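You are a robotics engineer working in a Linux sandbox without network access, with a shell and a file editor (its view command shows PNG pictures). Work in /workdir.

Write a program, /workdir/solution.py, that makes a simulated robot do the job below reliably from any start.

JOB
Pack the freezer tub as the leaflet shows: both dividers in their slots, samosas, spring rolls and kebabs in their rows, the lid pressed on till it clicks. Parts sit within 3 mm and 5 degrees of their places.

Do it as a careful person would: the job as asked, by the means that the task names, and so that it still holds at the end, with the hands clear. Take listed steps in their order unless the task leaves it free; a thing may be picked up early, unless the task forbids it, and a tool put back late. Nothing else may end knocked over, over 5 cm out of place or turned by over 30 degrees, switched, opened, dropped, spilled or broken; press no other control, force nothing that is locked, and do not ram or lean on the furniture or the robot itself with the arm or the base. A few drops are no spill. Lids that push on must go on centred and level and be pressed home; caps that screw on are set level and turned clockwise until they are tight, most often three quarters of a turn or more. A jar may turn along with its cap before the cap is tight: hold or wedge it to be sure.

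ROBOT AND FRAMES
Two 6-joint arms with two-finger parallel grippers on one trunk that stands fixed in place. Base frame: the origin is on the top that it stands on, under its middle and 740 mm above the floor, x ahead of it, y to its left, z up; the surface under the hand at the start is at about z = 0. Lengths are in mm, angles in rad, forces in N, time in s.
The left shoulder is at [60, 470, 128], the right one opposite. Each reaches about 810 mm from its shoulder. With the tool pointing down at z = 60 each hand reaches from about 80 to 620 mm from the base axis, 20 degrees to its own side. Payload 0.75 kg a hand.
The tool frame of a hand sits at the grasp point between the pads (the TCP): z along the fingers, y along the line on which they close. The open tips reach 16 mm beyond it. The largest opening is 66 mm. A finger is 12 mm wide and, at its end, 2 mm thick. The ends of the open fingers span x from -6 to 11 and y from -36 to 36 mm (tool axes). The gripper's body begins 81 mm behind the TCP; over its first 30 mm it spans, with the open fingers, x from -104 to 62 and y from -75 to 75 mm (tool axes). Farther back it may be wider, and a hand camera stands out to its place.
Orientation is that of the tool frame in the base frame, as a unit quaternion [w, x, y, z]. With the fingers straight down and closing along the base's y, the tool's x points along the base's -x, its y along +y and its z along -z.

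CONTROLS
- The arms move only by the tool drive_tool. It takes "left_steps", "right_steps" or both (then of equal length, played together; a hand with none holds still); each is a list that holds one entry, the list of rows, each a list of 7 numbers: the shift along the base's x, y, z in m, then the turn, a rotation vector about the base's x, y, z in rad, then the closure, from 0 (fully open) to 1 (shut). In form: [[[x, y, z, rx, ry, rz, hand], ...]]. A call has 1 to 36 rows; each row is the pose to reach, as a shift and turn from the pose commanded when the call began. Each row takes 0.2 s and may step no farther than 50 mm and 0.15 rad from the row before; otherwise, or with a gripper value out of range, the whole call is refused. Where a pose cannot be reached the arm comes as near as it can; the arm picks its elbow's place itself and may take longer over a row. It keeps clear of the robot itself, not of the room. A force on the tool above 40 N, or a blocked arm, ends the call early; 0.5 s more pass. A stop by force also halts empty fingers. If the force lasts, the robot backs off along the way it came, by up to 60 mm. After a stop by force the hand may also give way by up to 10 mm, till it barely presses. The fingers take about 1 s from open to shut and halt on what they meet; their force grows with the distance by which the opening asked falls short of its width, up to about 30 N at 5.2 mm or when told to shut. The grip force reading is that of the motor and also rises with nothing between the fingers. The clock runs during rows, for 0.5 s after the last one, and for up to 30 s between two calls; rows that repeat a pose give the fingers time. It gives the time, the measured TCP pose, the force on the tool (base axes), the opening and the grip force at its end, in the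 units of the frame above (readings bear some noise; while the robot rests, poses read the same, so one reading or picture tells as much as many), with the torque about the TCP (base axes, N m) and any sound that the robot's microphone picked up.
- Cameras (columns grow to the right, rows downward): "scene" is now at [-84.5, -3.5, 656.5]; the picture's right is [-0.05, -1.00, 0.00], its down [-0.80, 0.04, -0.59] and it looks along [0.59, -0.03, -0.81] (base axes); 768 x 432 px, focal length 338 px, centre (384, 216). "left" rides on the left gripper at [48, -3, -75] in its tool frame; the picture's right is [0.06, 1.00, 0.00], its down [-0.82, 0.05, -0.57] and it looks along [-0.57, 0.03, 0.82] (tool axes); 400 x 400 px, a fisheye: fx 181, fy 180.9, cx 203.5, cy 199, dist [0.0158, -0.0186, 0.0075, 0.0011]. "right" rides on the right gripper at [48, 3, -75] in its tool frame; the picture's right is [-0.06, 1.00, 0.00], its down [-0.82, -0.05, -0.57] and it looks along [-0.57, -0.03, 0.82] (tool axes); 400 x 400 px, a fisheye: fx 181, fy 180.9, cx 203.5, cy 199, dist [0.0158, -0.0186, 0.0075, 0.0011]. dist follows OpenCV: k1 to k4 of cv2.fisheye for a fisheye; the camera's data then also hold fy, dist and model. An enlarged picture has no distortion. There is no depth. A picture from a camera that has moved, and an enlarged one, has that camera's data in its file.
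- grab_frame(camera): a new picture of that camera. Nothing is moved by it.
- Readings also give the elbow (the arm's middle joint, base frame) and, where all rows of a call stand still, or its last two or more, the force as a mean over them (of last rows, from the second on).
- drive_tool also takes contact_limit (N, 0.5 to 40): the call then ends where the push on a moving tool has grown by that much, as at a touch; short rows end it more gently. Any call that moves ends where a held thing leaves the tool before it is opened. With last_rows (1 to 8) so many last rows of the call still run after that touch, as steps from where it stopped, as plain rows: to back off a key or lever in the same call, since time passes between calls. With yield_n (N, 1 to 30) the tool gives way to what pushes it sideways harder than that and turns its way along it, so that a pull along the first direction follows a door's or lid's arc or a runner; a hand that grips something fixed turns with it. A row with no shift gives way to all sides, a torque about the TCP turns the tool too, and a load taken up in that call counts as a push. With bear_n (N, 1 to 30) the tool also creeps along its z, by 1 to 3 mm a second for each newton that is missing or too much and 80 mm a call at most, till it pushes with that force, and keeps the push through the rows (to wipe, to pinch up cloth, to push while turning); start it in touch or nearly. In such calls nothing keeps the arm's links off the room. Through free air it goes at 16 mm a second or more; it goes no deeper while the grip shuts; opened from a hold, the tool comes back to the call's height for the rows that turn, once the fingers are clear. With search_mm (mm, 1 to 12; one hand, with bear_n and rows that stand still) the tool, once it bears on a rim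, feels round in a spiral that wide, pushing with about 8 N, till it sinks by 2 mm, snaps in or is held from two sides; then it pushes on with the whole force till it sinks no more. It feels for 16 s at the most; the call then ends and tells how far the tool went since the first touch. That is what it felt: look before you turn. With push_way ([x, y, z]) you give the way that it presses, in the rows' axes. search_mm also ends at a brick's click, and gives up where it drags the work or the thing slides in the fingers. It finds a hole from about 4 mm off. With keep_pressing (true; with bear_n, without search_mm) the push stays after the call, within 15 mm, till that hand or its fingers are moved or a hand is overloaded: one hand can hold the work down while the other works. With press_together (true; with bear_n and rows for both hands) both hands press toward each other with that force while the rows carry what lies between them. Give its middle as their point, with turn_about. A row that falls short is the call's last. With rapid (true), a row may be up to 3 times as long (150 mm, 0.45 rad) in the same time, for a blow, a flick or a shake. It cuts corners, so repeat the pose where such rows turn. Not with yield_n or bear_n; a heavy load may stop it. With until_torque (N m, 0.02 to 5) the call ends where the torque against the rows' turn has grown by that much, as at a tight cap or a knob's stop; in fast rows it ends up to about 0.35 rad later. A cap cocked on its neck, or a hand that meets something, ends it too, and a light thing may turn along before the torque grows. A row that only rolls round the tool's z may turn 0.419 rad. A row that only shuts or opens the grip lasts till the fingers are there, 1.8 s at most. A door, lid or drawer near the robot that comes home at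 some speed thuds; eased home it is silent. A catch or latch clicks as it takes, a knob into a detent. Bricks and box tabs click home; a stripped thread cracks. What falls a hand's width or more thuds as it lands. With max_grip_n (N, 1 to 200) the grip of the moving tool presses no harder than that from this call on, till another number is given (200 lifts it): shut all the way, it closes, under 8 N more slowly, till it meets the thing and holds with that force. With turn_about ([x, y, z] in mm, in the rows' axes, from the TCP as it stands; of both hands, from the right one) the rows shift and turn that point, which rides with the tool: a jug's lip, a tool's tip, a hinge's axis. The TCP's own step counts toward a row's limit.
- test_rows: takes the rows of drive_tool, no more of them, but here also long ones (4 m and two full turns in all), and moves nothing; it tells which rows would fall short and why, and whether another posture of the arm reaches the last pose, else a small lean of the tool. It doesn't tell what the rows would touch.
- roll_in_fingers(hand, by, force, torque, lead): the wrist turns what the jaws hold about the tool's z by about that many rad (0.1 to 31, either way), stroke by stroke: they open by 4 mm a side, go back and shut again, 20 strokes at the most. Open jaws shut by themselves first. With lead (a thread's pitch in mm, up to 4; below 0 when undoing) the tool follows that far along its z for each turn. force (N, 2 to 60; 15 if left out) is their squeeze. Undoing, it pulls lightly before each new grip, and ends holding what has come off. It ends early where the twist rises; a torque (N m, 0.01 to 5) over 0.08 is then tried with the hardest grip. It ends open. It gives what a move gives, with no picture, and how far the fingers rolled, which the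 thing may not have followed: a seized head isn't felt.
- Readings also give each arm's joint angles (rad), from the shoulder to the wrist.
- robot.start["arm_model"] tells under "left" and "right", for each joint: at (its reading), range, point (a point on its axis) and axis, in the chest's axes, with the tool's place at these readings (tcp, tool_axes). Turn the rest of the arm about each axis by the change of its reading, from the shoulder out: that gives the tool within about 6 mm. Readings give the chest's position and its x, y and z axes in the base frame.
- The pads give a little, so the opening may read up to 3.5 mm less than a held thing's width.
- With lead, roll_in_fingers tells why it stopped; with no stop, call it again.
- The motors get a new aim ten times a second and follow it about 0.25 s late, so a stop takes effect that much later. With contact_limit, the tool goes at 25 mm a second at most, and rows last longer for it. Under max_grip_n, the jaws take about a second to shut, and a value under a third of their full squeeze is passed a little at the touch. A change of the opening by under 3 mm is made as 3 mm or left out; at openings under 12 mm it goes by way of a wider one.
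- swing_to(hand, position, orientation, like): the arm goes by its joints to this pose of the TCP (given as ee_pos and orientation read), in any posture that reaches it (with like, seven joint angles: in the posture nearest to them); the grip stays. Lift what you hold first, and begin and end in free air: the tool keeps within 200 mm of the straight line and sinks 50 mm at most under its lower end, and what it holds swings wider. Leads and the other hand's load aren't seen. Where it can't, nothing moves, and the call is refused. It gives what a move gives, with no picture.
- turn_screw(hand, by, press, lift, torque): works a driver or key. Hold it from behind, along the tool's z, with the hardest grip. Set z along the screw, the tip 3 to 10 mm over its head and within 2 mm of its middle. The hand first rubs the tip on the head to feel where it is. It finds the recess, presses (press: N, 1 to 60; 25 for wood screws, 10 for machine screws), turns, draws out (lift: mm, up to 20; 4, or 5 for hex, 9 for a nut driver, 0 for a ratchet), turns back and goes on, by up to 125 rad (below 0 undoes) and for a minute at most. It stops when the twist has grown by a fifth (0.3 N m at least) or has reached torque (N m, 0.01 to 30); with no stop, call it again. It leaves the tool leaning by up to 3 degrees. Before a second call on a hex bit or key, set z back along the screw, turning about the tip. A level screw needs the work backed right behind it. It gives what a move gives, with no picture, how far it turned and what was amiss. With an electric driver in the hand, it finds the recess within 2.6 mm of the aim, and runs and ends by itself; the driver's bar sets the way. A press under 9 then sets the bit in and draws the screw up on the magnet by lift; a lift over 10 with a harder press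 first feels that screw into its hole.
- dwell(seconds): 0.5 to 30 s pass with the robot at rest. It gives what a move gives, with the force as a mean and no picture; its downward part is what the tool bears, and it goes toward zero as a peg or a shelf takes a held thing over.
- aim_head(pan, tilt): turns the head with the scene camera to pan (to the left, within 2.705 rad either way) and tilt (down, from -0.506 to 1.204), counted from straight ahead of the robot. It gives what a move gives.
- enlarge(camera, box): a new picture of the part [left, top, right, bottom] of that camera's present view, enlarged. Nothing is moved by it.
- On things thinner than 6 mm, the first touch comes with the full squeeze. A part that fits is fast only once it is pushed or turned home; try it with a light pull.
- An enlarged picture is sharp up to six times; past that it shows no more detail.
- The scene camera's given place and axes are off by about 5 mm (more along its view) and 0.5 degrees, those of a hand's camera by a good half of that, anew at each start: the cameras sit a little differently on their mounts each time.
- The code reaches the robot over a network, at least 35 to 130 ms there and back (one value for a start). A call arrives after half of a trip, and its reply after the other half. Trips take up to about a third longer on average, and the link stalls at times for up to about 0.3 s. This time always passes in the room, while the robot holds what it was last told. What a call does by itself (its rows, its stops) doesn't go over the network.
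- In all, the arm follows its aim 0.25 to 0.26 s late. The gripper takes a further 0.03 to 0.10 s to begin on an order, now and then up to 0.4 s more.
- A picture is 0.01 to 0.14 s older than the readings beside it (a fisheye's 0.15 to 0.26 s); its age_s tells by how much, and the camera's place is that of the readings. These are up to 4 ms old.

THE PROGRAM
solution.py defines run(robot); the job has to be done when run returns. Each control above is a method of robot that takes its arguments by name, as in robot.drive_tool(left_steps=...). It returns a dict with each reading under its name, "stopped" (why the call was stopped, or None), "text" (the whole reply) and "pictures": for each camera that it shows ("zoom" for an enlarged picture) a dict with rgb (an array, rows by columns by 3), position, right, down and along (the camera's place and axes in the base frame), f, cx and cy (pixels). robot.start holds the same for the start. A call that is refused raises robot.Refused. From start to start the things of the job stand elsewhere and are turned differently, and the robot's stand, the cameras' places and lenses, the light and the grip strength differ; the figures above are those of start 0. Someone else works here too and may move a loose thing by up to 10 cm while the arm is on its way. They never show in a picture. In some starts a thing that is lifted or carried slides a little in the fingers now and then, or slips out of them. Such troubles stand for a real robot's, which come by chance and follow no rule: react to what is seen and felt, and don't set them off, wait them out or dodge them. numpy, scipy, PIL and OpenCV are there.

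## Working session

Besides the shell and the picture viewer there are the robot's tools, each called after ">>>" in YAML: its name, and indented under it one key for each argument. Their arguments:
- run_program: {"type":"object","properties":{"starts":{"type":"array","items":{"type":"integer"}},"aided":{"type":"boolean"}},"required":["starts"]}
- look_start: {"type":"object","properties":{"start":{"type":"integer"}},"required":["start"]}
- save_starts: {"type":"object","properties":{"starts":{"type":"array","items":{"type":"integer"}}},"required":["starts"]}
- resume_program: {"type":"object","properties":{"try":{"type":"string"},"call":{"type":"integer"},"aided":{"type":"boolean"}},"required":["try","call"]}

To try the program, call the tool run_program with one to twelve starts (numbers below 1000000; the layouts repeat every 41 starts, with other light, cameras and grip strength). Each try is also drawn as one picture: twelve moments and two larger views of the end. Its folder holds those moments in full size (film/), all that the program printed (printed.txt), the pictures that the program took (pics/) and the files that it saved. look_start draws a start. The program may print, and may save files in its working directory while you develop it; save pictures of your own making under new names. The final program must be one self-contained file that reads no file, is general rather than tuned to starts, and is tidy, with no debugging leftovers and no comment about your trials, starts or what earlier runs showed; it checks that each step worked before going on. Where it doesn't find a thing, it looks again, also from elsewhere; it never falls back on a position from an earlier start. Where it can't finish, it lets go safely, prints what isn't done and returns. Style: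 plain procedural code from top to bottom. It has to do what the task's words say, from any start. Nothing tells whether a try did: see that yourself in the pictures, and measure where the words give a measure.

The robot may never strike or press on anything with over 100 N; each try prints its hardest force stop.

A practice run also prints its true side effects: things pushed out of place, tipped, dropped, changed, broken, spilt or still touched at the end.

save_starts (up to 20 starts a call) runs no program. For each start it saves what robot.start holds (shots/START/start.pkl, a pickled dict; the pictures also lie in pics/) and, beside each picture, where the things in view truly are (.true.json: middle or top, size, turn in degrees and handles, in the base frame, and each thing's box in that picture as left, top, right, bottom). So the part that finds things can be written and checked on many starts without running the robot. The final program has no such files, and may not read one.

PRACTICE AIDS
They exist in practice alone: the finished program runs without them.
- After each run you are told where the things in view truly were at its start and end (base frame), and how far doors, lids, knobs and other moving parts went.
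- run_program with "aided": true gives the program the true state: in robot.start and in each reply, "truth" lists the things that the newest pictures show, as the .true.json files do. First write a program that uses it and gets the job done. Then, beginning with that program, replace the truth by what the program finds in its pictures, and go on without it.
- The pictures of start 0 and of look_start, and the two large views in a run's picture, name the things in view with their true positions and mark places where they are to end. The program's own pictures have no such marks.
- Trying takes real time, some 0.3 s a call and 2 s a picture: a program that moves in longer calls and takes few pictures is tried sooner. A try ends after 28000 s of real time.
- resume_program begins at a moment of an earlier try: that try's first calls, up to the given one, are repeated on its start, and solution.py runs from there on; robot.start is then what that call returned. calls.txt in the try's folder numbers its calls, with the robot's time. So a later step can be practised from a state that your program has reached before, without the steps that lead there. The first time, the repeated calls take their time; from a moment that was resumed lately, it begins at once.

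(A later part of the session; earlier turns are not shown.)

```bash
cd /workdir && cat src/f_setup.py src/g_world.py
```

```text
# ---------------------------------------------------------------- calibration

def rest_pose(arm):
    return pose(pointing_down(), (300, SIDE[arm["name"]] * 560, 200))


def new_arm(robot, name):
    arm = {"name": name, "errors": np.zeros(len(ERROR_SPREAD)), "mount": MOUNT[name], "cast": WOOD, "closure": 0.0,
           "trim": np.zeros((3, 6)), "heard": ""}
    swing(robot, arm, rest_pose(arm))
    arm["lens"] = hand_picture(robot, arm)
    arm["cast"] = colour_cast(hand_picture(robot, arm, [80, 40, 320, 280])["rgb"])
    return arm


def tub_picture(robot, scene, tub):
    return scene_picture(robot, scene, apply(tub, box_points((-135, 135), (-160, 160), (0, 50))))


def table_pictures(robot, scene):
    return [scene_picture(robot, scene, box_points((10, 660), y, (0,))) for y in ((-170, 520), (-660, 130))]


def fit_tub(picture, tub, outline=rim_outline):
    return locate([picture], outline, tub, np.array([5, 5, 1e-3, 1e-5, 1e-5, 0.03]), (5, 4, 3, 2, 1.5))


def search_tub(picture):
    """The tub anywhere in a picture. Its ribs and the leaflet look like its rim, so many fits are compared."""
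    guess, = candidates(picture, "bright", TUB, MAT_TOP, rad(np.arange(-45, 46, 3)), 1)
    guess, _ = locate([picture], tub_outline, guess, np.array([10, 10, 1e-3, 1e-5, 1e-5, 0.06]), (14, 10, 6, 4))
    fits = [fit_tub(picture, guess @ flat_pose(x, 0, 0), lambda M: rim_outline(M) + tub_outline(M)) for x in range(-56, 33, 4)]
    return max(fits, key=lambda fit: fit[1])[0]


def level_scene(scene, things, views):
    """Correct the scene camera's height and tilt by level things of known size; a view ends with its thing's number."""
    def corrected(x):
        return (nudged(scene["eye"], np.r_[0, 0, 8 * x[0], 0.01 * x[1:3], 0]),
                [nudged(T, np.r_[15 * step[:2], 0, 0, 0, 0.03 * step[2]]) for T, step in zip(things, x[3:].reshape(-1, 3))])

    def placed(x):
        eye, poses = corrected(x)
        return [inv(eye) @ poses[number] for _, _, number in views]

    x, _ = align([view[:2] for view in views], placed, np.zeros(3 + 3 * len(things)), (8, 6, 6, 4, 3, 2, 1.5))
    scene["eye"], poses = corrected(x)
    return poses


def look_at_table(robot, pan, tilt):
    """Aim and calibrate the scene camera. Returns the world without its parts, or None if the tub is not seen."""
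    robot.aim_head(pan=pan, tilt=tilt)
    scene = robot.grab_frame(camera="scene")["pictures"]["scene"]
    axes = Rotation.from_matrix(np.c_[scene["right"], scene["down"], scene["along"]]).as_matrix()
    scene = dict(scene, eye=pose(axes, scene["position"]), cast=WOOD, range=750, blocks=[])
    halves = table_pictures(robot, scene)
    scene["cast"] = colour_cast(np.vstack([picture["rgb"] for picture in halves]))
    mat, = candidates(scene, "mat", MAT, 0, rad(np.arange(-6, 7, 1)), 1)
    mat, _ = locate([scene], mat_outline, mat, np.array([10, 10, 1e-3, 1e-5, 1e-5, 0.03]), (14, 10, 6))
    views = [(dict(picture, cast=scene["cast"]), mat_outline, 0) for picture in halves]
    mat, = level_scene(scene, [mat], views)
    world = {"scene": scene, "tub": search_tub(scene), "parts": [], "failures": []}
    picture, share = find_tub(robot, world)
    world["mat"], world["tub"] = level_scene(scene, [mat, world["tub"]], views + [(picture, rim_outline, 1)])
    world["leaflet"] = find_leaflet(scene, world["mat"])
    return world if share > 0.8 else None


def calibration_poses(arm, mat, tub):
    side = SIDE[arm["name"]]
    around_tub = [(-40, 0, 170, 0, 0, 0), (-60, 40, 120, 0, 0, 0), (-20, 70, 130, -60, 0, 0), (-50, -10, 130, 50, 0, 0),
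                  (0, 30, 120, 0, -15, 10), (-30, 70, 120, -100, 0, 0)]
    around_mat = [(60, 330, 120, 40, 0, 0), (-130, 260, 120, 110, 0, 0), (-200, 60, 120, -40, 0, 0)]
    return [within_reach(arm, pose(pointing_down(rad(side * yaw), rad([side * roll, pitch])), (T[0, 3] + x, T[1, 3] + side * y, z)))
            for T, views in ((tub, around_tub), (mat, around_mat)) for x, y, z, yaw, roll, pitch in views]


def calibration_pictures(robot, arm, mat, tub):
    pictures = []
    for T in calibration_poses(arm, mat, tub):
        travel(robot, arm, T)
        if not pictures:
            fingers = []
            for opening in (26, FULL_OPENING):
                set_opening(robot, arm, opening, rows=3)
                fingers.append(hand_picture(robot, arm, [110, 110, 290, 290]))
            arm["mount"] = fit_mount(arm, fingers)
        pictures.append(hand_picture(robot, arm))
    travel(robot, arm, rest_pose(arm))
    return pictures


def calibrate(robot, world, arm):
    """Find an arm's errors; it is done again if the tub was moved meanwhile. Says whether it worked."""
    for _ in range(3):
        tub = world["tub"]
        pictures = calibration_pictures(robot, arm, world["mat"], tub)
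        find_tub(robot, world)
        arm["errors"], share = fit_errors(arm, pictures, [(tub_outline, world["tub"]), (mat_outline, world["mat"])])
        take_reading(arm, arm["reply"])
        note(arm["name"], "calibrated", share, "tub moved", difference(world["tub"], tub)[:2], np.degrees(arm["errors"][:6]))  #D
        if share > 0.7 and norm((world["tub"] - tub)[:3, 3]) < 1.5:
            break
    return share > 0.6


# ---------------------------------------------------------------- what lies on the table
# The world is a dict with the poses of the mat, the tub, the rack and the leaflet, and the list of parts.
# A part is a dict with its kind, its pose T and the share of its outline that was seen; a "known" part
# has been measured better than the scene camera can.

SURE = 0.7


def solids(world, without=None):
    """Everything but the food, as boxes."""
    boxes = TABLE_AND_ROBOT + moved_blocks(world["mat"], MAT_SLABS) + moved_blocks(world["leaflet"], LEAFLET)
    boxes += moved_blocks(world["tub"], TUB_WALLS + TUB_RAILS + TUB_BOTTOM) + (moved_blocks(world["rack"], RACK) if "rack" in world else [])
    for part in world["parts"]:
        if part is not without:
            boxes += moved_blocks(part["T"], SOLIDS.get(part["kind"], []))
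    return np.array(boxes)


def near(boxes, point, distance):
    return boxes[(boxes @ np.r_[point, 1]).max(1) < distance]


def ground(boxes, spots):
    """The height of the highest upright box at each spot."""
    boxes = boxes[boxes[:, 5, 2] > 0.98]
    values = np.c_[spots, np.zeros(len(spots)), np.ones(len(spots))] @ boxes.transpose(0, 2, 1)
    return np.where(values[..., [0, 1, 3, 4]].max(2) < 0, -values[..., 5], 0).max(0)


def at_rest(world, kind, T):
    """How a food lies at T's spot and yaw: it leans on whatever is under its side, as low as it can."""
    level = flat_pose(*T[:2, 3], 0, yaw_of(T))
    grid = np.indices((91, 91)).reshape(2, -1).T - 45
    boxes = solids(world)
    boxes = near(boxes[boxes[:, 5, 3] > -100], np.r_[T[:2, 3], 10], 65)
    heights = ground(boxes, grid + T[:2, 3]).reshape(91, 91)
    under = apply(pose(level[:3, :3]), SURFACES[kind][SURFACES[kind][:, 2] < 3])
    best = np.zeros(2)
    for step in (0.2, 0.05, 0.015):
        tilts = best + step * np.array(list(itertools.product(range(-4, 5), repeat=2)))
        points = under @ spin(np.c_[tilts, np.zeros(len(tilts))]).transpose(0, 2, 1)
        cells = (points[..., :2].round().astype(int) + 45).clip(0, 90)
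        lifts = (heights[cells[..., 0], cells[..., 1]] - points[..., 2]).max(1)
        choice = (lifts + 1.5 * norm(tilts, axis=1)).argmin()
        best = tilts[choice]
        if not best.any() and lifts[choice] < heights[45, 45] - under[:, 2].min() + 0.5:
            break
    return nudged(level, np.r_[0, 0, lifts[choice], best, 0])


def with_walls(world, picture, without=None):
    """The picture, with the tub's walls and the dividers among the things that hide others."""
    walls = moved_blocks(world["tub"], TUB_WALLS + TUB_RAILS)
    for part in world["parts"]:
        if part["kind"] == "divider" and part is not without:
            walls += moved_blocks(part["T"], SOLIDS["divider"])
    return dict(picture, blocks=picture["blocks"] + walls)


def framed(picture, kind, T):
    """How much of a part lies within the picture."""
    return in_view(picture, pixels_of(picture, apply(T, SHAPES[kind]))).mean()


def measure(world, picture, kind, T, error, without=None):
    """The part that lies within about error (mm) of T. From afar, a food with a dark underside seems to lie higher."""
    cue(picture, MATERIAL[kind])
    picture, afar = with_walls(world, picture, without), picture["range"] > 200
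    lift = 1.1 * (afar and kind in ("spring roll", "kebab"))
    for spread, reaches in ((error, [error, 0.7 * error, 0.5 * error]), (3, [4, 3, 2]), (1.5, [2, 1.5])):
        if kind in FOODS:
            T = raised(at_rest(world, kind, T), lift)
            tilt, yaw = 0.01 + 0.3 * tilt_of(T), 1e-4 if kind == "kebab" else spread / 30
        else:
            tilt, yaw = 0.002 if afar else 0.004 + 0.04 * min(1, tilt_of(T)), spread / 120
        height = 250 / picture["range"] + 50 * tilt if kind in FOODS or not afar else 0.01
        T, share = locate([picture], outline_of(kind), T, np.array([spread, spread, height, tilt, tilt, yaw]), reaches)
        if share < 0.15:
            break
    return {"kind": kind, "T": raised(T, -lift), "share": share * (framed(picture, kind, T) ** 2 if afar else 1)}


def offset(kind, T, place):
    """How far a pose is from a place: in mm, where an angle counts as the same share of the tolerance."""
    turn = 0 if kind == "kebab" else wrap(yaw_of(T) - yaw_of(place), 2 * np.pi / SYMMETRY[kind])
    return max(norm((T - place)[:2, 3]), abs(T[2, 3] - place[2, 3]) / 1.5, np.degrees(max(abs(turn), tilt_of(T) / 2)) * 3 / 5)


def footprint(part):
    return apply(part["T"], SURFACES[part["kind"]][::3])[:, :2]


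def distinct(parts):
    """The best seen parts, no two at one spot and no more of a kind than the leaflet lists."""
    kept = []
    for part in sorted(parts, key=lambda part: -part["share"]):
        rivals = [other for other in kept if (other["kind"] in FOODS and part["kind"] in FOODS) or other["kind"] == part["kind"]]
        if (part["share"] > 0.5 and lacking(kept, part["kind"])
                and all(norm(footprint(other) - part["T"][:2, 3], axis=1).min() > 7 for other in rivals)):
            kept.append(part)
    return kept


def lacking(parts, kind):
    return [listed for listed, _ in PLACES].count(kind) - [part["kind"] for part in parts].count(kind)


def search(world, picture, kind):
    """The parts of a kind that a picture shows anywhere."""
    height, step, count = {"lid": (MAT_TOP, 2, 1), "divider": (38, 3, 4)}.get(kind, (20, 15, 7))
    yaws = rad(np.arange(0, 360 / SYMMETRY[kind], step))
    guesses = candidates(picture, MATERIAL[kind], SHAPES[kind], height, yaws, count, hollow=kind == "lid")
    return [measure(world, picture, kind, T, 8) for T in guesses]


def fit_fallen(pictures, kind, T):
    """A divider or the lid in any pose near T, from pictures taken from several sides."""
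    for spread, reaches in ((15, (16, 12, 9, 7)), (5, (6, 4, 3, 2))):
        T, share = locate(pictures, outline_of(kind), T, np.repeat([spread, spread / 50], 3), reaches)
    return {"T": right_way_up(T), "share": share * (-6 < apply(T, SHAPES[kind])[:, 2].min() < 75)}


def search_fallen(world, pictures, part):
    """A divider or the lid that may lie any way up. The first picture gives the guesses, without the other teal parts."""
    kind, teal = part["kind"], cue(pictures[0], "teal").copy()
    others = [other for other in world["parts"] if other is not part and other["kind"] not in FOODS]
    for other in others:
        cv2.fillConvexPoly(teal, cv2.convexHull(pixels_of(pictures[0], apply(other["T"], SHAPES[other["kind"]])).astype(np.int32)), 0)
    fits = []
    for roll, height in itertools.product((0, 45, 90, 135) if kind == "divider" else (0,), (15, 35, 55)):
        rolled = pose(spin([rad(roll), 0, 0]))
        guesses = candidates(dict(pictures[0], teal=teal), "teal", apply(rolled, SHAPES[kind]), height, rad(np.arange(0, 180, 3)), 3, kind == "lid")
        fits += [fit_fallen(pictures, kind, T @ rolled) for T in guesses]
    fits = [fit for fit in fits if all(other["kind"] != kind or norm((fit["T"] - other["T"])[:3, 3]) > 6 for other in others)]
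    return max(fits, key=lambda fit: fit["share"], default={"T": part["T"], "share": 0})


def find_leaflet(picture, mat):
    """The leaflet's foot is a whitish band behind the mat."""
    y, z = np.meshgrid(np.arange(-500, 500, 2.0), np.arange(15, 60, 3.0))
    frame = mat @ pose(about_y(LEAFLET_LEAN), (LEAFLET_FOOT, 0, 0))
    white = sample(cue(picture, "mat"), pixels_of(picture, apply(frame, np.dstack([0 * y, y, z])))).mean(0)
    rise, width = np.convolve(white, [1] * 8 + [-1] * 8, "same"), int(LEAFLET_WIDTH / 2)
    return frame @ flat_pose(0, y[0, (rise[8:-8 - width] - rise[8 + width:-8]).argmax() + 8] + LEAFLET_WIDTH / 2, 0)


def in_tub(world, part):
    return (np.abs(apply(inv(world["tub"]), part["T"][:3, 3])[:2]) < [TUB_X, TUB_Y]).all()


def find_tub(robot, world):
    """Look at the tub with the scene camera, and search for it if it has been moved. Returns the picture and the share seen."""
    before = world["tub"]
    picture = tub_picture(robot, world["scene"], before)
    tub, share = fit_tub(picture, before)
    if share < 0.8:
        guess = search_tub(scene_picture(robot, world["scene"], apply(before, box_points((-230, 230), (-280, 280), (0,)))))
        again = tub_picture(robot, world["scene"], guess)
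        picture, tub, share = max((picture, tub, share), (again, *fit_tub(again, guess)), key=lambda sight: sight[2])
    note("  tubshare", share) if share < 0.9 else 0  #D
    if share > 0.6:
        for part in world["parts"]:
            if in_tub(world, part):
                part["T"] = tub @ inv(before) @ part["T"]
        world["tub"] = tub
    return picture, share


def identify(world, pictures):
    """Find the parts again where they were; search for those that are not there."""
    parts, world["parts"] = world["parts"], []
    for kinds in (("divider",), ("lid",), FOODS):
        found = [part for part in parts if part["kind"] in kinds and part.get("known")]
        for part in [part for part in parts if part["kind"] in kinds and not part.get("known")]:
            picture = max(pictures, key=lambda picture: (framed(picture, part["kind"], part["T"]), picture["f"]))
            found = distinct(found + [part | measure(world, picture, part["kind"], part["T"], 4)])
        for kind, picture in itertools.product(kinds, pictures):
            if lacking([part for part in found if part["share"] > SURE or part.get("known")], kind):
                found = distinct(found + search(world, picture, kind))
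        world["parts"] += found


def survey(robot, world):
    pictures = [find_tub(robot, world)[0]] + table_pictures(robot, world["scene"])
    identify(world, pictures)
    dividers = [part["T"] for part in world["parts"] if part["kind"] == "divider"]
    if "rack" not in world and len(dividers) == 2 and 25 < norm((dividers[0] - dividers[1])[:3, 3]) < 55:
        world["rack"] = flat_pose(*np.mean(dividers, 0)[:2, 3], 0, yaw_of(dividers[0]))
    return pictures
```

```bash
cd /workdir && cat src/h_plan.py; cat cmp.py tap.py
```

```text
# ---------------------------------------------------------------- choosing a grasp
# A grasp is a dict: the tool's pose in the part's frame, the width between the pads and a cost.
# A move is a dict: an arm, a part, a grasp, the part's pose at both ends and the height it is let go from.

def grasps_of(kind):
    leans = lambda *angles: sorted({sign * angle for angle in angles for sign in (1, -1)})
    if kind == "divider":
        return [{"tool": pose(R, np.array([0, 0, 4]) - R @ [TIP_MIDDLE, 0, TIP]), "width": 3.0, "cost": 0.3 * abs(lean)}
                for lean in leans(0, 8) for R in [pointing_down(0, (0, rad(lean)))]]
    if kind == "lid":
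        return [{"tool": pose(R, np.array([0, 0, 16]) - R @ [TIP_MIDDLE, 0, TIP]), "width": 16.0, "cost": 0.06 * abs(lean)}
                for lean in leans(0, 8, 16, 24) for R in [about_z(np.pi / 2) @ pointing_down(0, (0, rad(lean)))]]
    grasps = []
    for yaw, sideways, forward in itertools.product((90, -90) if kind == "samosa" else (0,), leans(0, 4, 8, 14, 20), leans(0, 8, 16, 24, 32)):
        R = about_z(rad(yaw)) @ pointing_down(0, rad([sideways, forward]))
        points = SURFACES[kind] @ R
        points = points[np.abs(points[:, 0]) < 5]
        touches = np.array([points[side * points[:, 1] > (side * points[:, 1]).max() - 0.3].mean(0) for side in (1, -1)])
        for bite, risk in ((4, 0), (2.5, 1), (1, 3), (-1, 8)):
            tips = np.array([0, touches[:, 1].mean(), touches[:, 2].max() + bite])
            grasps.append({"tool": pose(R, R @ (tips - [TIP_MIDDLE, 0, TIP])), "width": np.ptp(points[:, 1]),
                           "cost": risk + 0.2 * abs(sideways) + 0.06 * abs(forward)})
    return grasps


GRASPS = {kind: sorted(grasps_of(kind), key=lambda grasp: grasp["cost"]) for kind in SHAPES}
END_GRASP = pose(np.array([[0, 0, -1], [0, 1, 0], [1, 0, 0]]), (90 + TIP, 0, -TIP_MIDDLE))
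EDGE_GRASPS = [{"tool": pose(R, np.array([along, 0.5, 0]) - R @ [TIP_MIDDLE, 0, TIP]), "width": 36.0, "edges": True,
                "cost": 0.05 * abs(along) + 0.1 * abs(forward) + 0.2 * abs(sideways)}
               for along, yaw, sideways, forward in itertools.product((0, -25, 25, -50, 50), (0, 180), (0, -15, 15), (0, -12, 12, -24, 24))
               for R in [spin([-np.pi / 2, 0, 0]) @ about_z(rad(yaw)) @ pointing_down(0, rad([sideways, forward]))]]
PICK_PLAY, TIGHT_PLAY, RELEASE_PLAY = 9.0, 6.0, 3.5
MEETING_POINT = (300, 0, 170)


def surroundings(world, T, without):
    """The boxes and points that a hand at T has to clear. Thin walls count as thick on their far side."""
    boxes = near(solids(world, without), T[:3, 3], 170)
    boxes[..., 3] -= 25 * (np.roll(boxes @ T[:, 3], 3, axis=1) > 0)
    cloud = np.vstack([[0, 0, -1000]] + [apply(part["T"], SURFACES[part["kind"]]) for part in world["parts"] if part is not without])
    return boxes, cloud[(norm(cloud - T[:3, 3], axis=1) < 85) | (cloud[:, 2] < -500)]


def clearance(around, tool, opening):
    boxes, cloud = around
    finger = FINGER_EDGES + [0, opening / 2, 0]
    hand = apply(tool, np.vstack([finger, finger * [1, -1, 1], BODY]))
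    cloud = apply(inv(tool), cloud)
    cloud[:, 1] = np.abs(cloud[:, 1]) - opening / 2
    return min((boxes[..., :3] @ hand.T + boxes[..., 3:]).max(1).min(), (FINGER[:, :3] @ cloud.T + FINGER[:, 3:]).max(0).min())


def strain(arm, tool):
    """What it costs an arm to work at this pose and to rise from it; infinite where it cannot."""
    q = joints_for(arm, raised(tool, 45))
    if not ((q > JOINT_LOW + 0.15).all() and (q < JOINT_HIGH - 0.15).all() and q[2] > 0.53 and q[4] > 0.4 and tool[2, 2] < -0.45):
        return np.inf
    rail = apply(raised(forward(arm["name"], q), -45), RAIL)
    to_shoulder = norm((rail - SHOULDER[arm["name"]])[:, :2], axis=1).min()
    return 3 * max(0, 0.85 - q[2]) + 0.5 * max(0, abs(q[5]) - 1.7) + 0.6 * tilt_of(tool) + 0.6 * max(0, 114 - to_shoulder)


def best_stance(arm, around, kind, T, grasp, play, drops, limit):
    """Of a part's equivalent poses at T and the heights above them, the cheapest for this grasp."""
    best = (limit, None, None)
    for turn in range(SYMMETRY[kind]):
        turned = T @ flat_pose(0, 0, 0, turn * 2 * np.pi / SYMMETRY[kind])
        effort = strain(arm, turned @ grasp["tool"])
        for drop in drops:
            cost = effort + 0.6 * (drop - drops[0])
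            if cost >= best[0]:
                break
            gap = clearance(around, raised(turned @ grasp["tool"], drop), min(FULL_OPENING, grasp["width"] + play))
            cost += 2.5 * max(0, 2 - gap) + 10 * max(0, -1 - gap)
            if cost < best[0]:
                best = (cost, turned, drop)
    return best


def setbacks(world, arm, part, grasp):
    """What it costs to try again at a spot where a move has failed: the more, the more alike the moves are."""
    return sum(0.5 + (failed["arm"] is arm) * (0.5 + 2 * np.array_equal(failed["grasp"]["tool"], grasp["tool"]))
               for failed in world["failures"] if norm((failed["start"] - part["T"])[:3, 3]) < 12)


def plan_move(world, arms, part, goal, limit=25):
    """The cheapest way for one of the arms to take a part to the goal, or None."""
    kind, best = part["kind"], None
    play = TIGHT_PLAY if in_tub(world, part) else PICK_PLAY
    at_start, at_goal = surroundings(world, part["T"], part), surroundings(world, goal, part)
    drops = (1, 2.5, 4, 6, 8) if kind in FOODS else (0,)
    arms = [arm for arm in arms if all(norm(T[:2, 3] - SHOULDER[arm["name"]][:2]) < 700 for T in (part["T"], goal))]
    for grasp, arm in itertools.product(GRASPS[kind], arms):
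        cost = grasp["cost"] + setbacks(world, arm, part, grasp)
        taking, start, _ = best_stance(arm, at_start, kind, part["T"], grasp, play, (0,), limit - cost)
        if start is not None:
            leaving, end, drop = best_stance(arm, at_goal, kind, goal, grasp, RELEASE_PLAY, drops, limit - cost - taking)
            if end is not None:
                limit = cost + taking + leaving
                best = {"arm": arm, "part": part, "grasp": grasp, "start": start, "goal": end, "drop": drop,
                        "opening": min(FULL_OPENING, max(14, grasp["width"] + play)), "cost": limit}
    return best


def meeting(arm, held):
    """How an arm holds out a divider that it has by the edges, one end raised toward the other arm: both poses."""
    along, normal = np.sqrt(0.5) * np.array([[0, -SIDE[arm["name"]], 1], [0, -SIDE[arm["name"]], -1]])
    T = pose(np.c_[along, normal, np.cross(along, normal)], MEETING_POINT)
    tools = [T @ np.diag([x, y, x * y, 1]) @ inv(held) for x in (1, -1) for y in (1, -1)]
    return T, min(tools, key=lambda tool: strain(arm, tool) - 5 * tool[:3, 2] @ along)


def plan_pickup(world, arms, part, goal):
    """The cheapest way to take up a fallen divider by its edges, with an arm that can then bring it to the goal; or None."""
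    around, best, limit = surroundings(world, part["T"], part), None, 40
    for arm, helper in (arms, arms[::-1]):
        onward = plan_move(world, [arm], dict(part, T=raised(goal, 50)), goal)
        for grasp in EDGE_GRASPS if onward else []:
            cost = onward["cost"] + grasp["cost"] + setbacks(world, arm, part, grasp) + strain(arm, meeting(arm, inv(grasp["tool"]))[1])
            taking, start, _ = best_stance(arm, around, "divider", part["T"], grasp, PICK_PLAY, (0,), limit - cost)
            if start is not None:
                limit = cost + taking
                best = {"arm": arm, "helper": helper, "part": part, "grasp": grasp, "start": start, "goal": goal,
                        "opening": grasp["width"] + PICK_PLAY, "cost": limit}
    return best


def plan_slide(world, arms, part, goal, way):
    """How to slide a samosa to the goal with both fingertips, or None: ahead (way 1) by its base, or back (-1) by its sides."""
    turn = yaw_of(goal) - yaw_of(part["T"])
    start, opening = part["T"] @ flat_pose(0, 0, 0, turn - wrap(turn, 2 * np.pi / 3)), 20.0 if way > 0 else 36.0
    around, moves, base = surroundings(world, start, part), [], SHAPES["samosa"][:, 0].min()
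    for arm, sideways, forward in itertools.product(arms, (-8, -4, 0, 4, 8), (0, 8, 16, 24, 30)):
        R = pointing_down(0, rad([sideways, -forward]))
        fingers = np.vstack([(FINGER_EDGES + [0, opening / 2, -TIP]) * [1, side, 1] for side in (1, -1)]) @ R.T
        height = -3 - fingers[:, 2].min()
        tips = fingers[fingers[:, 2] + height < 3]
        edge = base if way > 0 else -2 * base - np.sqrt(3) * np.abs(tips[:, 1])
        tool = backed(pose(R, (way * np.min(way * (edge - tips[:, 0])), 0, height)), TIP)
        ahead, aside = apply(inv(goal), start[:3, 3])[:2]
        gap = min(clearance(around, T @ tool, opening) for T in (goal @ flat_pose(ahead - 5 * way, aside, 0), goal))
        cost = strain(arm, goal @ tool) + 0.5 * abs(sideways) + 0.05 * forward + 2.5 * max(0, 2 - gap) + 2 * setbacks(world, arm, part, {"tool": tool})
        moves.append({"arm": arm, "part": part, "grasp": {"tool": tool}, "start": start, "goal": goal, "opening": opening, "way": way, "cost": cost})
    return min([move for move in moves if move["cost"] < 18], key=lambda move: move["cost"], default=None)


def free_spots(world, part, yaw):
    """Level places for a food near the robot, where both arms reach; the handiest first."""
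    others = cKDTree(np.vstack([[0, 1000]] + [footprint(other) for other in world["parts"] if other is not part]))
    boxes = solids(world)
    for x, y in sorted(itertools.product(range(105, 270, 15), range(-140, 141, 20)), key=lambda spot: 0.4 * abs(spot[0] - 130) + abs(spot[1])):
        under = apply(flat_pose(x, y, 0, yaw), 1.2 * SURFACES[part["kind"]][::4])[:, :2]
        heights = ground(boxes, under)
        if np.ptp(heights) < 0.5 and heights.max() < 21 and others.query(under)[0].min() > 12:
            yield flat_pose(x, y, heights.max() - SHAPES[part["kind"]][:, 2].min(), yaw)


def plan_relay(world, arms, part, goal):
    """A move to a free spot from which the food is easy to take to the goal; its cost counts both moves."""
    best = None
    for spot in itertools.islice(free_spots(world, part, yaw_of(goal)), 0, 30, 3):
        resting = dict(part, T=spot)
        second = plan_move(dict(world, parts=[resting if other is part else other for other in world["parts"]]), arms, resting, goal)
        first = second and plan_move(world, arms, part, spot)
        if first and (not best or first["cost"] + second["cost"] < best["cost"]):
            best = dict(first, cost=first["cost"] + second["cost"], onward=second["cost"], drop=first["drop"] + 1, aside=True)
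            if best["cost"] < 12:
                break
    return best


# ---- development only
NAMES={'teal divider':'divider','clear lid':'lid','freezer tub':'tub'}
def true_T(o):
    k=NAMES.get(o['name'],o['name']);c=o['centre'];y=rad(o['yaw']);flip=o.get('tilt',0)>90
    if k=='samosa': return flat_pose(*c,y+(-1 if flip else 1)*np.pi/2)@flat_pose(-7.2,0,0)
    if k=='tub': return flat_pose(c[0],c[1],c[2]-21,y+np.pi/2)
    if k=='lid': return flat_pose(c[0],c[1],c[2]-14.5,y+np.pi/2)
    return flat_pose(*c,y)
def versus(part,truth,tub):
    tt=[true_T(o) for o in truth if o['name']=='freezer tub'];bias=(tub-tt[0])[:3,3]*[1,1,0] if tt else 0
    os_=[o for o in truth if NAMES.get(o['name'],o['name'])==part['kind']]
    if not os_: return None
    o=min(os_,key=lambda o:norm(true_T(o)[:3,3]+bias-part['T'][:3,3]));T=true_T(o)
    dy=0 if part['kind']=='kebab' else np.degrees(wrap(yaw_of(part['T'])-yaw_of(T),2*np.pi/SYMMETRY[part['kind']]))
    return np.r_[part['T'][:3,3]-T[:3,3]-bias,dy,np.degrees(tilt_of(part['T'])),o.get('tilt',0)]
LAST={}
def true_errors():
    truth=[o for l in TAP.log[-3:] for o in l[2].get('truth',[])]
    tt=[true_T(o) for o in truth if o['name']=='freezer tub'];out={}
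    for n,(kind,place) in enumerate(PLACES):
        es=[(place_error(kind,place,inv(tt[0])@true_T(o)),o.get('tilt',0)) for o in truth if tt and NAMES.get(o['name'],o['name'])==kind]
        if es: out[n]=min(es,key=lambda e:norm(e[0][:3]))
    return out
def place_error(kind,place,D): return np.r_[(D-place)[:3,3],0 if kind=='kebab' else np.degrees(wrap(yaw_of(D)-yaw_of(place),2*np.pi/SYMMETRY[kind]))]
def report(world,tries):
    te=true_errors()
    for n,(kind,place) in enumerate(PLACES):
        ps=[p for p in world['parts'] if p['kind']==kind]
        if not ps or not tries[n] or offset(kind,inv(world['tub'])@min(ps,key=lambda p:offset(kind,inv(world['tub'])@p['T'],place))['T'],place)>25: continue
        p=min(ps,key=lambda p:offset(kind,inv(world['tub'])@p['T'],place));e=place_error(kind,place,inv(world['tub'])@p['T'])
        key=(tries[n],tuple((e/2.5).round()))
        if n in LAST and LAST[n][0]==tries[n] and norm(LAST[n][1]-e)<1.2: continue
        LAST[n]=(tries[n],e)
        note('    =',n,'true',*te.get(n,()),'scene',e,p['share'])
    for kind in SHAPES:
        if lacking(world['parts'],kind): note('    LACKING',kind)
def note_move(n,move):
    if not move: return note('MOVE',n,PLACES[n][0],'none')
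    note('MOVE',n,PLACES[n][0],move['arm']['name'],'from',move['start'][:3,3],'cost',move['cost'],'drop',move.get('drop'),'lean',np.degrees(tilt_of(move['grasp']['tool'])),*[k for k in('aside',) if move.get(k)],*(['push',move['way'],move.get('aim')] if 'way' in move else []))
def summary(world,tries):
    te=true_errors();print('tries',''.join('%x'%t for t in tries),'worst',max([(round(float(norm(e[0][:2])),1),n) for n,e in te.items()],default=0),max([(round(float(abs(e[0][3])),1),n) for n,e in te.items()],default=0))
def rel(name):
    """true pose of the highest such thing in the tub's frame"""
    t=[o for o in TAP.truth or [] if o['name']==name];u=[o for o in TAP.truth or [] if o['name']=='freezer tub']
    if not(t and u): return None
    o=max(t,key=lambda o:(o['centre'][0]>300,o['centre'][2],-o['centre'][1]))
    return np.r_[(inv(true_T(u[0]))@true_T(o))[:3,3],wrap(o['yaw']-u[0]['yaw'],90),o['tilt']],np.array(u[0]['centre'][:2]+[u[0]['yaw']])


# ---- development only
import pickle,time,traceback
DEG=np.array([1,1,1,57.3,57.3,57.3])
np.set_printoptions(precision=1,suppress=True,linewidth=170)
def note(*a):
    with open('notes.txt','a') as f: print('%4d'%(len(TAP.log)-1),*[round(float(v),2) if isinstance(v,(float,np.floating)) else v for v in a],file=f)
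def show(name,p,kind,T):
    im=np.ascontiguousarray(p['rgb']).copy()
    outline=tub_outline if kind=='tub' else outline_of(kind)
    for _,e in outline(inv(p['eye'])@T):
        P=apply(T,e[:,:3]);h=hidden(p['eye'][:3,3],P,p['blocks'],1)
        for q,hh in zip(pixels_of(p,P),h):
            if abs(q).max()<3000: cv2.circle(im,tuple(int(v) for v in q.round()),1,(0,0,255) if hh else (255,0,0),-1)
    cv2.imwrite('v%04d_%s.jpg'%(len(TAP.log)-1,name),im[...,::-1])
def keep(*a):
    thin=lambda d:{k:v for k,v in d.items() if not(isinstance(v,np.ndarray) and v.size>5000 and k!='rgb')}
    arms,world=a
    arms=[dict(x,lens=dict(thin(x['lens']),rgb=np.zeros((400,400,0))),reply=TAP.thin(x['reply'])) for x in arms]
    pickle.dump((arms,dict(world,scene=dict(thin(world['scene']),rgb=np.zeros((432,768,0))))),open('state%04d.pkl'%(len(TAP.log)-1),'wb'))
class Tap:
    def __init__(s,robot): s.r=robot;s.start=robot.start;s.Refused=robot.Refused;s.log=[('start',{},s.thin(robot.start))];s.truth=robot.start.get('truth');s.n=0
    def thin(s,r): return dict(r,pictures={k:{a:b for a,b in v.items() if a!='rgb'} for k,v in r.get('pictures',{}).items()})
    def __getattr__(s,name):
        def call(**kw):
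            try: r=getattr(s.r,name)(**kw)
            except s.Refused as e:
                s.log.append((name,kw,{'refused':str(e)}));raise
            s.log.append((name,kw,s.thin(r)))
            if r.get('truth'): s.truth=r['truth']
            if r.get('pictures'): s.n+=1
            if r.get('stopped'): note('   STOPPED',r['stopped'][:110])
            for k in r:
                if k=='heard' and r[k]: note('   SOUND',r[k])
            return r
        return call
_run=run
def run(robot):
    global TAP
    TAP=Tap(robot)
    try: _run(TAP)
    except Exception: print(traceback.format_exc()[-1200:])
    finally: pickle.dump(TAP.log,open('log.pkl','wb'));print('calls',len(TAP.log),'pics',TAP.n,'cpu',round(time.process_time()))


INJ={'left':0,'rows':None}
CONFIG=dict(drop={},stop=99)
def stop_here(number): return number>CONFIG['stop']
def inject(move):
    """let the part fall after a random number of rows"""
    kind=move['part']['kind']
    if 'rng' not in INJ: INJ['rng']=np.random.default_rng(int(abs(sum(TAP.start['left_joint angles'])*1e4+TAP.start['head pan, tilt'][0]*1e5))+CONFIG.get('seed',0));INJ['n']={}
    n=INJ['n'][kind]=INJ['n'].get(kind,0)+1
    INJ['rows']=None
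    if n in CONFIG['drop'].get(kind,()): INJ['rows']=int(INJ['rng'].integers(*CONFIG.get('rows',(3,26))));INJ['arm']=move['arm']
_send=send
def send(robot,arm,commands,**options):
    if INJ['rows'] is not None and arm is INJ['arm']:
        if len(commands)<=INJ['rows']: INJ['rows']-=len(commands)
        else:
            k,INJ['rows']=INJ['rows'],None
            c=arm['closure']
            if k: _send(robot,arm,commands[:k],**options)
            arm['closure']=max(0,1-(arm['opening']+9)/66);_send(robot,arm,[arm['command']]*4)
            arm['closure']=c;_send(robot,arm,[arm['command']]*4)
            arm['stopped']='the held thing left the tool';note('   DROPPED',arm['tool'][:3,3],arm['opening'])
            return False
    return _send(robot,arm,commands,**options)
_holders=holders
def holders(world):
    return [({},0) if n in CONFIG.get('skip',()) else h for n,h in enumerate(_holders(world))]
```

```bash
cd /workdir && cat src/i_act.py
```

```text
# ---------------------------------------------------------------- taking a part and putting it down

SQUEEZE = {"divider": 200, "lid": 200, "samosa": 3, "spring roll": 3, "kebab": 3}
DIVIDER_ENDS = np.array([(-105, 0, 0), (105, 0, 0)])
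VIEW = {"divider": (30, 20, -60), "lid": (35, 0, -110)}
HELD_SPREAD = dict.fromkeys(FOODS, (3, 0.5, 2, 0.02, 0.04, 0.04, 0.03)) | {
    "divider": (0.3, 0.5, 0.3, 0.006, 0.02, 0.015, 0.2), "lid": (2, 1, 2, 0.02, 0.04, 0.02, 1e-4)}


def part_picture(robot, arm, kind, T, margin):
    if kind not in FOODS:
        return hand_picture(robot, arm)
    return close_up(robot, arm, apply(T, SHAPES[kind] * (1 + margin / 25)))


def sight_part(robot, world, move):
    """Hover over a part and measure it by the reckoning of that arm. None if it is not there."""
    arm, part, T = move["arm"], move["part"], move["start"]
    view = T @ move["grasp"]["tool"] @ flat_pose(*VIEW.get(part["kind"], (0, 0, -55)))
    if not travel(robot, arm, within_reach(arm, view, 590)):
        return None
    picture = part_picture(robot, arm, part["kind"], T, 20)
    seen = measure(world, picture, part["kind"], T, 9, part)
    note("  seen", seen["share"], difference(seen["T"], T) * DEG); show("seen", picture, part["kind"], seen["T"])  #D
    if part["kind"] in FOODS:
        turn = 0 if part["kind"] == "kebab" else yaw_of(seen["T"]) - yaw_of(T)
        seen["T"][:3, :3] = about_z(turn) @ T[:3, :3]
    return seen["T"] if seen["share"] > 0.55 else None


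def approach(robot, world, move, T, tool):
    """Bring the fingers down to a part at T along the tool's axis, unless they are off that line or the part has gone."""
    arm, part = move["arm"], move["part"]
    set_opening(robot, arm, move["opening"], rows=2)
    if not (follow(robot, arm, straight(arm, backed(tool, 26))) and settle(robot, arm, backed(tool, 26), 1.5, 3.0, 3)):
        return False
    picture = part_picture(robot, arm, part["kind"], T, 10)
    seen = measure(world, picture, part["kind"], T, 4, part)
    note("  again", seen["share"], difference(seen["T"], T) * DEG); show("again", picture, part["kind"], seen["T"])  #D
    if seen["share"] < 0.3 or norm((seen["T"] - T)[:2, 3]) > 6:
        return False
    if follow(robot, arm, straight(arm, backed(tool, 1), 7)):
        settle(robot, arm, tool, 0.8, 1.0, 3)
    miss = difference(tool, arm["tool"])
    note("  approach", miss * DEG)  #D
    return not arm["stopped"] and norm(miss[:2]) < 2.2 and abs(miss[2]) < 3.5


def let_go(robot, move, opening):
    arm = move["arm"]
    set_opening(robot, arm, min(FULL_OPENING, opening), rows=3)
    follow(robot, arm, straight(arm, backed(arm["tool"], 55), 8))


def take(robot, world, move):
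    """Grasp a part; the move then holds the part's pose in the tool's frame."""
    arm, grasp = move["arm"], move["grasp"]
    T = sight_part(robot, world, move)
    if T is None:
        return False
    if approach(robot, world, move, T, backed(T @ grasp["tool"], -4 if "edges" in grasp else 0)):
        set_opening(robot, arm, max(0, grasp["width"] - 12), 12 if "edges" in grasp else SQUEEZE[move["part"]["kind"]], rows=3)
        note("  gripped", arm["opening"], "of", grasp["width"], arm["reply"][arm["name"] + "_grasp_force"])  #D
        if holding(arm) and abs(arm["opening"] - grasp["width"] + 1.5) < 4.5 + 0.05 * grasp["width"]:
            move["origin"], move["held"] = arm["tool"], inv(arm["tool"]) @ T
            move["held"][1, 3] = inv(grasp["tool"])[1, 3]
            return True
    let_go(robot, move, move["opening"])
    return False


def regrasp(robot, world, move):
    """Change from a divider's edges to its faces: meanwhile the other hand holds it by one end and turns it upright."""
    arm, helper, part = move["arm"], move["helper"], move["part"]
    T, tool = meeting(arm, move["held"])
    if not (travel(robot, arm, tool, 150) and settle(robot, arm, tool, 2, 2)):
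        return False
    T = arm["tool"] @ inv(tool) @ T
    tool = min((T @ END_GRASP @ flat_pose(0, 0, 0, turn) for turn in (0, np.pi)), key=lambda tool: strain(helper, tool))
    set_opening(robot, helper, 34)
    if travel(robot, helper, backed(tool, 60)) and follow(robot, helper, straight(helper, tool)):
        set_opening(robot, helper, 0, rows=3)
    note("  helper", difference(tool, helper["tool"]) * DEG, helper["opening"], helper["force"], arm["force"])  #D
    keeping = dict(move, arm=helper, grasp={"tool": END_GRASP, "width": 3.0}, held=inv(tool) @ T, origin=raised(tool, -40), opening=14)
    if holding(helper) and helper["opening"] < 6:
        let_go(robot, move, 55)
        follow(robot, arm, straight(arm, backed(arm["tool"], 40)))
        tool = min((tool @ flat_pose(0, 0, 0, turn) for turn in (-np.pi / 2, np.pi / 2)), key=lambda tool: strain(helper, tool))
        follow(robot, helper, straight(helper, tool))
        part["T"] = right_way_up(helper["tool"] @ keeping["held"])
        for _ in range(3):
            onward = plan_move(world, [arm], part, move["goal"])
            note_move(0, onward)  #D
            if onward and holding(helper) and take(robot, world, onward):
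                let_go(robot, keeping, 30)
                park(robot, helper)
                move.update(onward)
                return True
        park(robot, arm)
        move.update(keeping)
    else:
        let_go(robot, keeping, 34)
        park(robot, helper)
    return False


def sight_tub(picture, world):
    """What carries a pose in the world over to the reckoning of the arm that took this picture of the tub, or None."""
    spread, tub = np.array([3, 3, 1.5, 0.005, 0.005, 0.012]), world["tub"]
    foods = [block(apply(part["T"], SHAPES[part["kind"]])) for part in world["parts"] if part["kind"] in FOODS and in_tub(world, part)]
    picture = dict(picture, blocks=picture["blocks"] + foods)
    views, places = [(picture, tub_outline)], [tub]
    for part in world["parts"]:
        if part["kind"] == "divider" and part.get("seated"):
            views.append((with_walls(world, picture, part), outline_of("divider")))
            places.append(min((tub @ place for _, place in PLACES[:2]), key=lambda T: norm((T - part["T"])[:3, 3])))
    x, share = align(views, lambda x: [inv(nudged(picture["eye"], x * spread)) @ T for T in places], np.zeros(6), (7, 5, 3, 2, 1.5))
    note("  tub", share, difference(picture["eye"] @ inv(nudged(picture["eye"], x * spread)) @ tub, tub) * DEG); show("tub", picture, "tub", picture["eye"] @ inv(nudged(picture["eye"], x * spread)) @ tub)  #D
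    return picture["eye"] @ inv(nudged(picture["eye"], x * spread)) if share > 0.5 else None


def sight_held(picture, move):
    """A held part's pose in the tool's frame: it may have slid and turned between the pads, which squash a food."""
    arm, kind, held = move["arm"], move["part"]["kind"], move["held"]
    camera, spread = inv(arm["mount"]), np.array(HELD_SPREAD[kind])
    squash = min(1.0, (arm["opening"] + 0.5) / move["grasp"]["width"]) if kind in FOODS else 1.0
    if kind == "divider":
        pitched = [nudged(held, [0, 0, 0, 0, pitch, 0]) for pitch in rad(np.arange(-14, 14.1, 0.5))]
        ends = np.dstack(np.meshgrid(np.r_[100:107:2, 112:119:2] * -np.sign(held[0, 0]), np.arange(-3, 3.1), 18.0))
        teal = [sample(cue(picture, "teal"), project(picture, apply(camera @ T, ends))).max(0) for T in pitched]
        held = pitched[np.argmax(np.array(teal) @ np.repeat([1, -1], 4))]

    def placed(x):
        return [camera @ np.diag([1, squash + x[6] * spread[6], 1, 1]) @ nudged(held, x[:6] * spread[:6])]

    x, share = align([(picture, outline_of(kind))], placed, np.zeros(7), (8, 6, 4, 3, 2, 1.5, 1))
    return nudged(held, x[:6] * spread[:6]), share


def line_up(robot, world, move, hover):
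    """Hover near the goal and look at the tub and the held part. Returns the goal by the arm's reckoning, or None."""
    arm, kind = move["arm"], move["part"]["kind"]
    for _ in range(2):
        if not travel(robot, arm, flat_pose(*hover) @ move["goal"] @ inv(move["held"]), 110 if kind in FOODS else 125):
            return None
        picture = hand_picture(robot, arm)
        close = part_picture(robot, arm, kind, arm["tool"] @ move["held"], 10) if kind in FOODS else picture
        before = move["held"]  #D
        move["held"], share = sight_held(close, move)
        note("  held", share, difference(move["held"], before) * DEG, arm["opening"]); show("held", close, kind, arm["tool"] @ move["held"])  #D
        if share < 0.3 or not holding(arm):
            return None
        if move.get("aside"):
            return move["goal"]
        if kind in FOODS:
            picture["blocks"] += [block(apply(arm["tool"] @ move["held"], SHAPES[kind]))]
        shift = sight_tub(picture, world)
        if shift is not None:
            return shift @ move["goal"]
        place = inv(world["tub"]) @ move["goal"]
        travel(robot, arm, pose(arm["tool"][:3, :3], (330, SIDE[arm["name"]] * 400, 200)))
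        find_tub(robot, world)
        move["goal"] = world["tub"] @ place
    return None


def put_food(robot, world, move):
    arm, kind = move["arm"], move["part"]["kind"]
    goal = line_up(robot, world, move, (0, 0, 48))
    if goal is None:
        return False
    lying = goal @ move["grasp"]["tool"] @ move["held"]
    turn = 0 if kind == "kebab" else wrap(yaw_of(goal) - yaw_of(lying))
    lying = pose(about_z(turn) @ lying[:3, :3], goal[:3, 3])
    lying = raised(lying, apply(goal, SHAPES[kind])[:, 2].min() - apply(lying, SHAPES[kind])[:, 2].min() + move["drop"])
    tool = lying @ inv(move["held"])
    above = raised(tool, 46 - move["drop"])
    if not follow(robot, arm, straight(arm, above) + straight(arm, raised(tool, 1), 8, above)):
        return False
    settle(robot, arm, tool)
    note("  release", difference(tool, arm["tool"]) * DEG, "tilt", np.degrees(tilt_of(lying)), arm["force"])  #D
    let_go(robot, move, max(arm["opening"], move["grasp"]["width"]) + RELEASE_PLAY)
    return True


def feel_for_slots(robot, world, move, tool, radius):
    """Wriggle the held divider in past the rim and then past the rails' tops, with a look after each. Says whether it is in.

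    An end that catches sticks out farther than was thought, and the divider's pose in the hand is corrected for that.
    """
    arm = move["arm"]
    for top, bottom, turns in ((40, 29, 4), (29, 22, 2)):
        if not wriggle(robot, arm, tool, top, bottom, radius, turns):
            return False
        picture = hand_picture(robot, arm)
        held, shift = sight_held(picture, move)[0], sight_tub(picture, world)
        if shift is None:
            return False
        ends = apply(inv(shift @ move["goal"]) @ arm["tool"] @ held, DIVIDER_ENDS)
        note("  ends", ends[:, 1], ends[:, 2], rel("teal divider"))  #D
        slope = ends[1, 2] - ends[0, 2]
        if abs(slope) > 9:
            move["held"] = move["held"] @ flat_pose(1.8 * np.sign(slope), 0, 0)
        if abs(slope) > 9 or np.abs(ends[:, 1]).max() > 3.5:
            return False
        radius = 1.5
    return ends[:, 2].mean() < 30


def put_divider(robot, world, move):
    """Bring a divider into its slots, and push it down only once it is seen to be in both."""
    arm = move["arm"]
    move["origin"] = raised(move["goal"], 27) @ inv(move["held"])
    for attempt in range(5):
        goal = line_up(robot, world, move, (-20, 0, 52))
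        if goal is None:
            break
        tool = flat_pose(-0.6, 0, 0) @ goal @ inv(move["held"])
        if not (follow(robot, arm, straight(arm, raised(tool, 48), 6)) and follow(robot, arm, straight(arm, raised(tool, 42), 4))):
            break
        settle(robot, arm, raised(tool, 41))
        note("  hover", difference(raised(tool, 41), arm["tool"]) * DEG, rel("teal divider"))  #D
        if feel_for_slots(robot, world, move, tool, 2.0 + 0.2 * attempt):
            follow(robot, arm, straight(arm, raised(tool, -4), 4))
            note("  down", difference(tool, arm["tool"]) * DEG, arm["force"], rel("teal divider"))  #D
            if (arm["tool"] - tool)[2, 3] < 11:
                let_go(robot, move, 14)
                return True
        follow(robot, arm, straight(arm, raised(arm["tool"], 55 - (arm["tool"] - tool)[2, 3]), 5))
    return False


def put_lid(robot, world, move):
    """Lay the lid on the rim and press on its knob, harder and harder, till it snaps on."""
    arm = move["arm"]
    for attempt in range(3):
        goal = line_up(robot, world, move, (0, 0, 44))
        if goal is None:
            break
        tool, arm["heard"] = goal @ inv(move["held"]), ""
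        if not follow(robot, arm, straight(arm, raised(tool, 13), 6)):
            break
        settle(robot, arm, raised(tool, 12))
        note("  hover", difference(raised(tool, 12), arm["tool"]) * DEG, rel("clear lid"))  #D
        wriggle(robot, arm, tool, 11, 0, 1.5 * attempt, 1 + attempt)
        for depth in range(7, 44, 4):
            if arm["heard"] or not follow(robot, arm, straight(arm, raised(tool, -depth), 3)):
                break
            note("  down", depth, difference(tool, arm["tool"]) * DEG, arm["force"], rel("clear lid"))  #D
        if "snap" in arm["heard"] or "click" in arm["heard"]:
            follow(robot, arm, [arm["q"]])
            let_go(robot, move, 30)
            return True
        follow(robot, arm, straight(arm, raised(tool, 45), 6))
    return False


PUT = dict.fromkeys(FOODS, put_food) | {"divider": put_divider, "lid": put_lid}


def put_back(robot, move):
    """Set down a part that could not be placed, if it is still in the hand."""
    arm = move["arm"]
    arm["stopped"] = None
    if holding(arm):
        travel(robot, arm, within_reach(arm, raised(move["origin"], 45), 592))
        wriggle(robot, arm, move["origin"], 40, 2, 2.5 if move["part"]["kind"] == "divider" else 0, 3)
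        let_go(robot, move, move["opening"])


def slide(robot, world, move):
    """Slide a samosa to its goal."""
    arm, grasp, way = move["arm"], move["grasp"]["tool"], move["way"]
    start = sight_part(robot, world, move)
    shift = None if start is None else sight_tub(hand_picture(robot, arm), world)
    if shift is None:
        return False
    goal = shift @ move["goal"]
    ahead, aside = apply(inv(goal), start[:3, 3])[:2]
    done = approach(robot, world, move, start, goal @ flat_pose(ahead - 5 * way, aside, 0) @ grasp)
    if done:
        follow(robot, arm, straight(arm, goal @ flat_pose(-way, 0, 0) @ grasp, 2.5))
        settle(robot, arm, goal @ grasp, 0.5, 2.0, 3)
        note("  pushed", difference(goal @ grasp, arm["tool"]) * DEG)  #D
        follow(robot, arm, straight(arm, goal @ flat_pose(-5 * way, 0, 1) @ grasp, 3))
    let_go(robot, move, move["opening"])
    return done


def park(robot, arm):
    arm["stopped"] = None
    travel(robot, arm, rest_pose(arm))
    set_opening(robot, arm, FULL_OPENING)
    swing(robot, arm, rest_pose(arm))


def look_down(robot, arm, spots, height):
    """Pictures from above those of these spots that the arm reaches; it parks after them."""
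    arm["stopped"] = None
    follow(robot, arm, straight(arm, within_reach(arm, raised(arm["tool"], max(0, 110 - arm["tool"][2, 3])), 592)))
    set_opening(robot, arm, FULL_OPENING)
    tools = [within_reach(arm, pose(pointing_down(), (x, y, height))) for x, y in spots]
    pictures = [dict(hand_picture(robot, arm), range=300) for T in tools if strain(arm, raised(T, -45)) < 5 and travel(robot, arm, T)]
    park(robot, arm)
    return pictures


def inspect(robot, world, arm, part):
    """Find out how a divider or the lid lies after a move."""
    kind, spot = part["kind"], part["T"][:2, 3]
    pictures = look_down(robot, arm, spot + [(-30, -80), (-120, 0), (40, 0), (-30, 80)], 150)
    find_tub(robot, world)
    pictures.insert(0, scene_picture(robot, world["scene"], box_points(spot[0] + [-220, 220], spot[1] + [-240, 240], (0, 60))))
    pictures = [with_walls(world, picture, part) for picture in pictures if cue(picture, "teal").any()]
    fit = fit_fallen(pictures, kind, part["T"])
    if fit["share"] < 0.8:
        fit = max(fit, search_fallen(world, pictures, part), key=lambda fit: fit["share"])
    part.update(fit, known=fit["share"] > 0.5)
    note("  inspect", fit["share"], fit["T"][:3, 3], np.degrees([yaw_of(fit["T"]), np.arcsin(fit["T"][2, 0]), np.arcsin(fit["T"][2, 1])]), [(o["centre"], o["yaw"], o["tilt"]) for o in TAP.truth or [] if NAMES.get(o["name"]) == kind and norm(o["centre"] - fit["T"][:3, 3]) < 60])  #D
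    for slot in [world["tub"] @ place for listed, place in PLACES[:2] if listed == kind]:
        ends = np.abs(apply(inv(slot) @ part["T"], DIVIDER_ENDS)) - np.abs(DIVIDER_ENDS)
        if part["known"] and (np.abs(ends) < [10, 4, 9]).all():
            part.update(T=slot, seated=True)


def carry_out(robot, world, move):
    """Make a move and go out of the scene camera's way. A move that fails is noted, so that another is tried."""
    part, kind = move["part"], move["part"]["kind"]
    if "way" in move:
        done = slide(robot, world, move)
    elif done := take(robot, world, move):
        inject(move)  #D
        follow(robot, move["arm"], straight(move["arm"], raised(move["arm"]["tool"], 45)))
        done = ("edges" not in move["grasp"] or regrasp(robot, world, move)) and PUT[kind](robot, world, move)
    if done:
        part.update(T=move["goal"], known=kind == "lid", seated=kind == "lid", last=move)
    else:
        world["failures"].append(move)
        if "held" in move:
            put_back(robot, move)
            part["T"] = move["arm"]["tool"] @ move["held"]
    if kind == "divider" or (kind == "lid" and not done):
        inspect(robot, world, move["arm"], part)
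    else:
        park(robot, move["arm"])


def look_around(robot, world, arms, kind):
    """Search from above, with the hands' cameras, for a food that the scene camera does not show well."""
    for arm in arms:
        if lacking([part for part in world["parts"] if part["share"] > SURE], kind):
            spots = np.array([(330, 520), (420, 330), (400, 60), (200, 40), (60, 230)]) * [1, SIDE[arm["name"]]]
            for picture in look_down(robot, arm, spots, 190):
                world["parts"] = distinct(world["parts"] + search(world, picture, kind))
```

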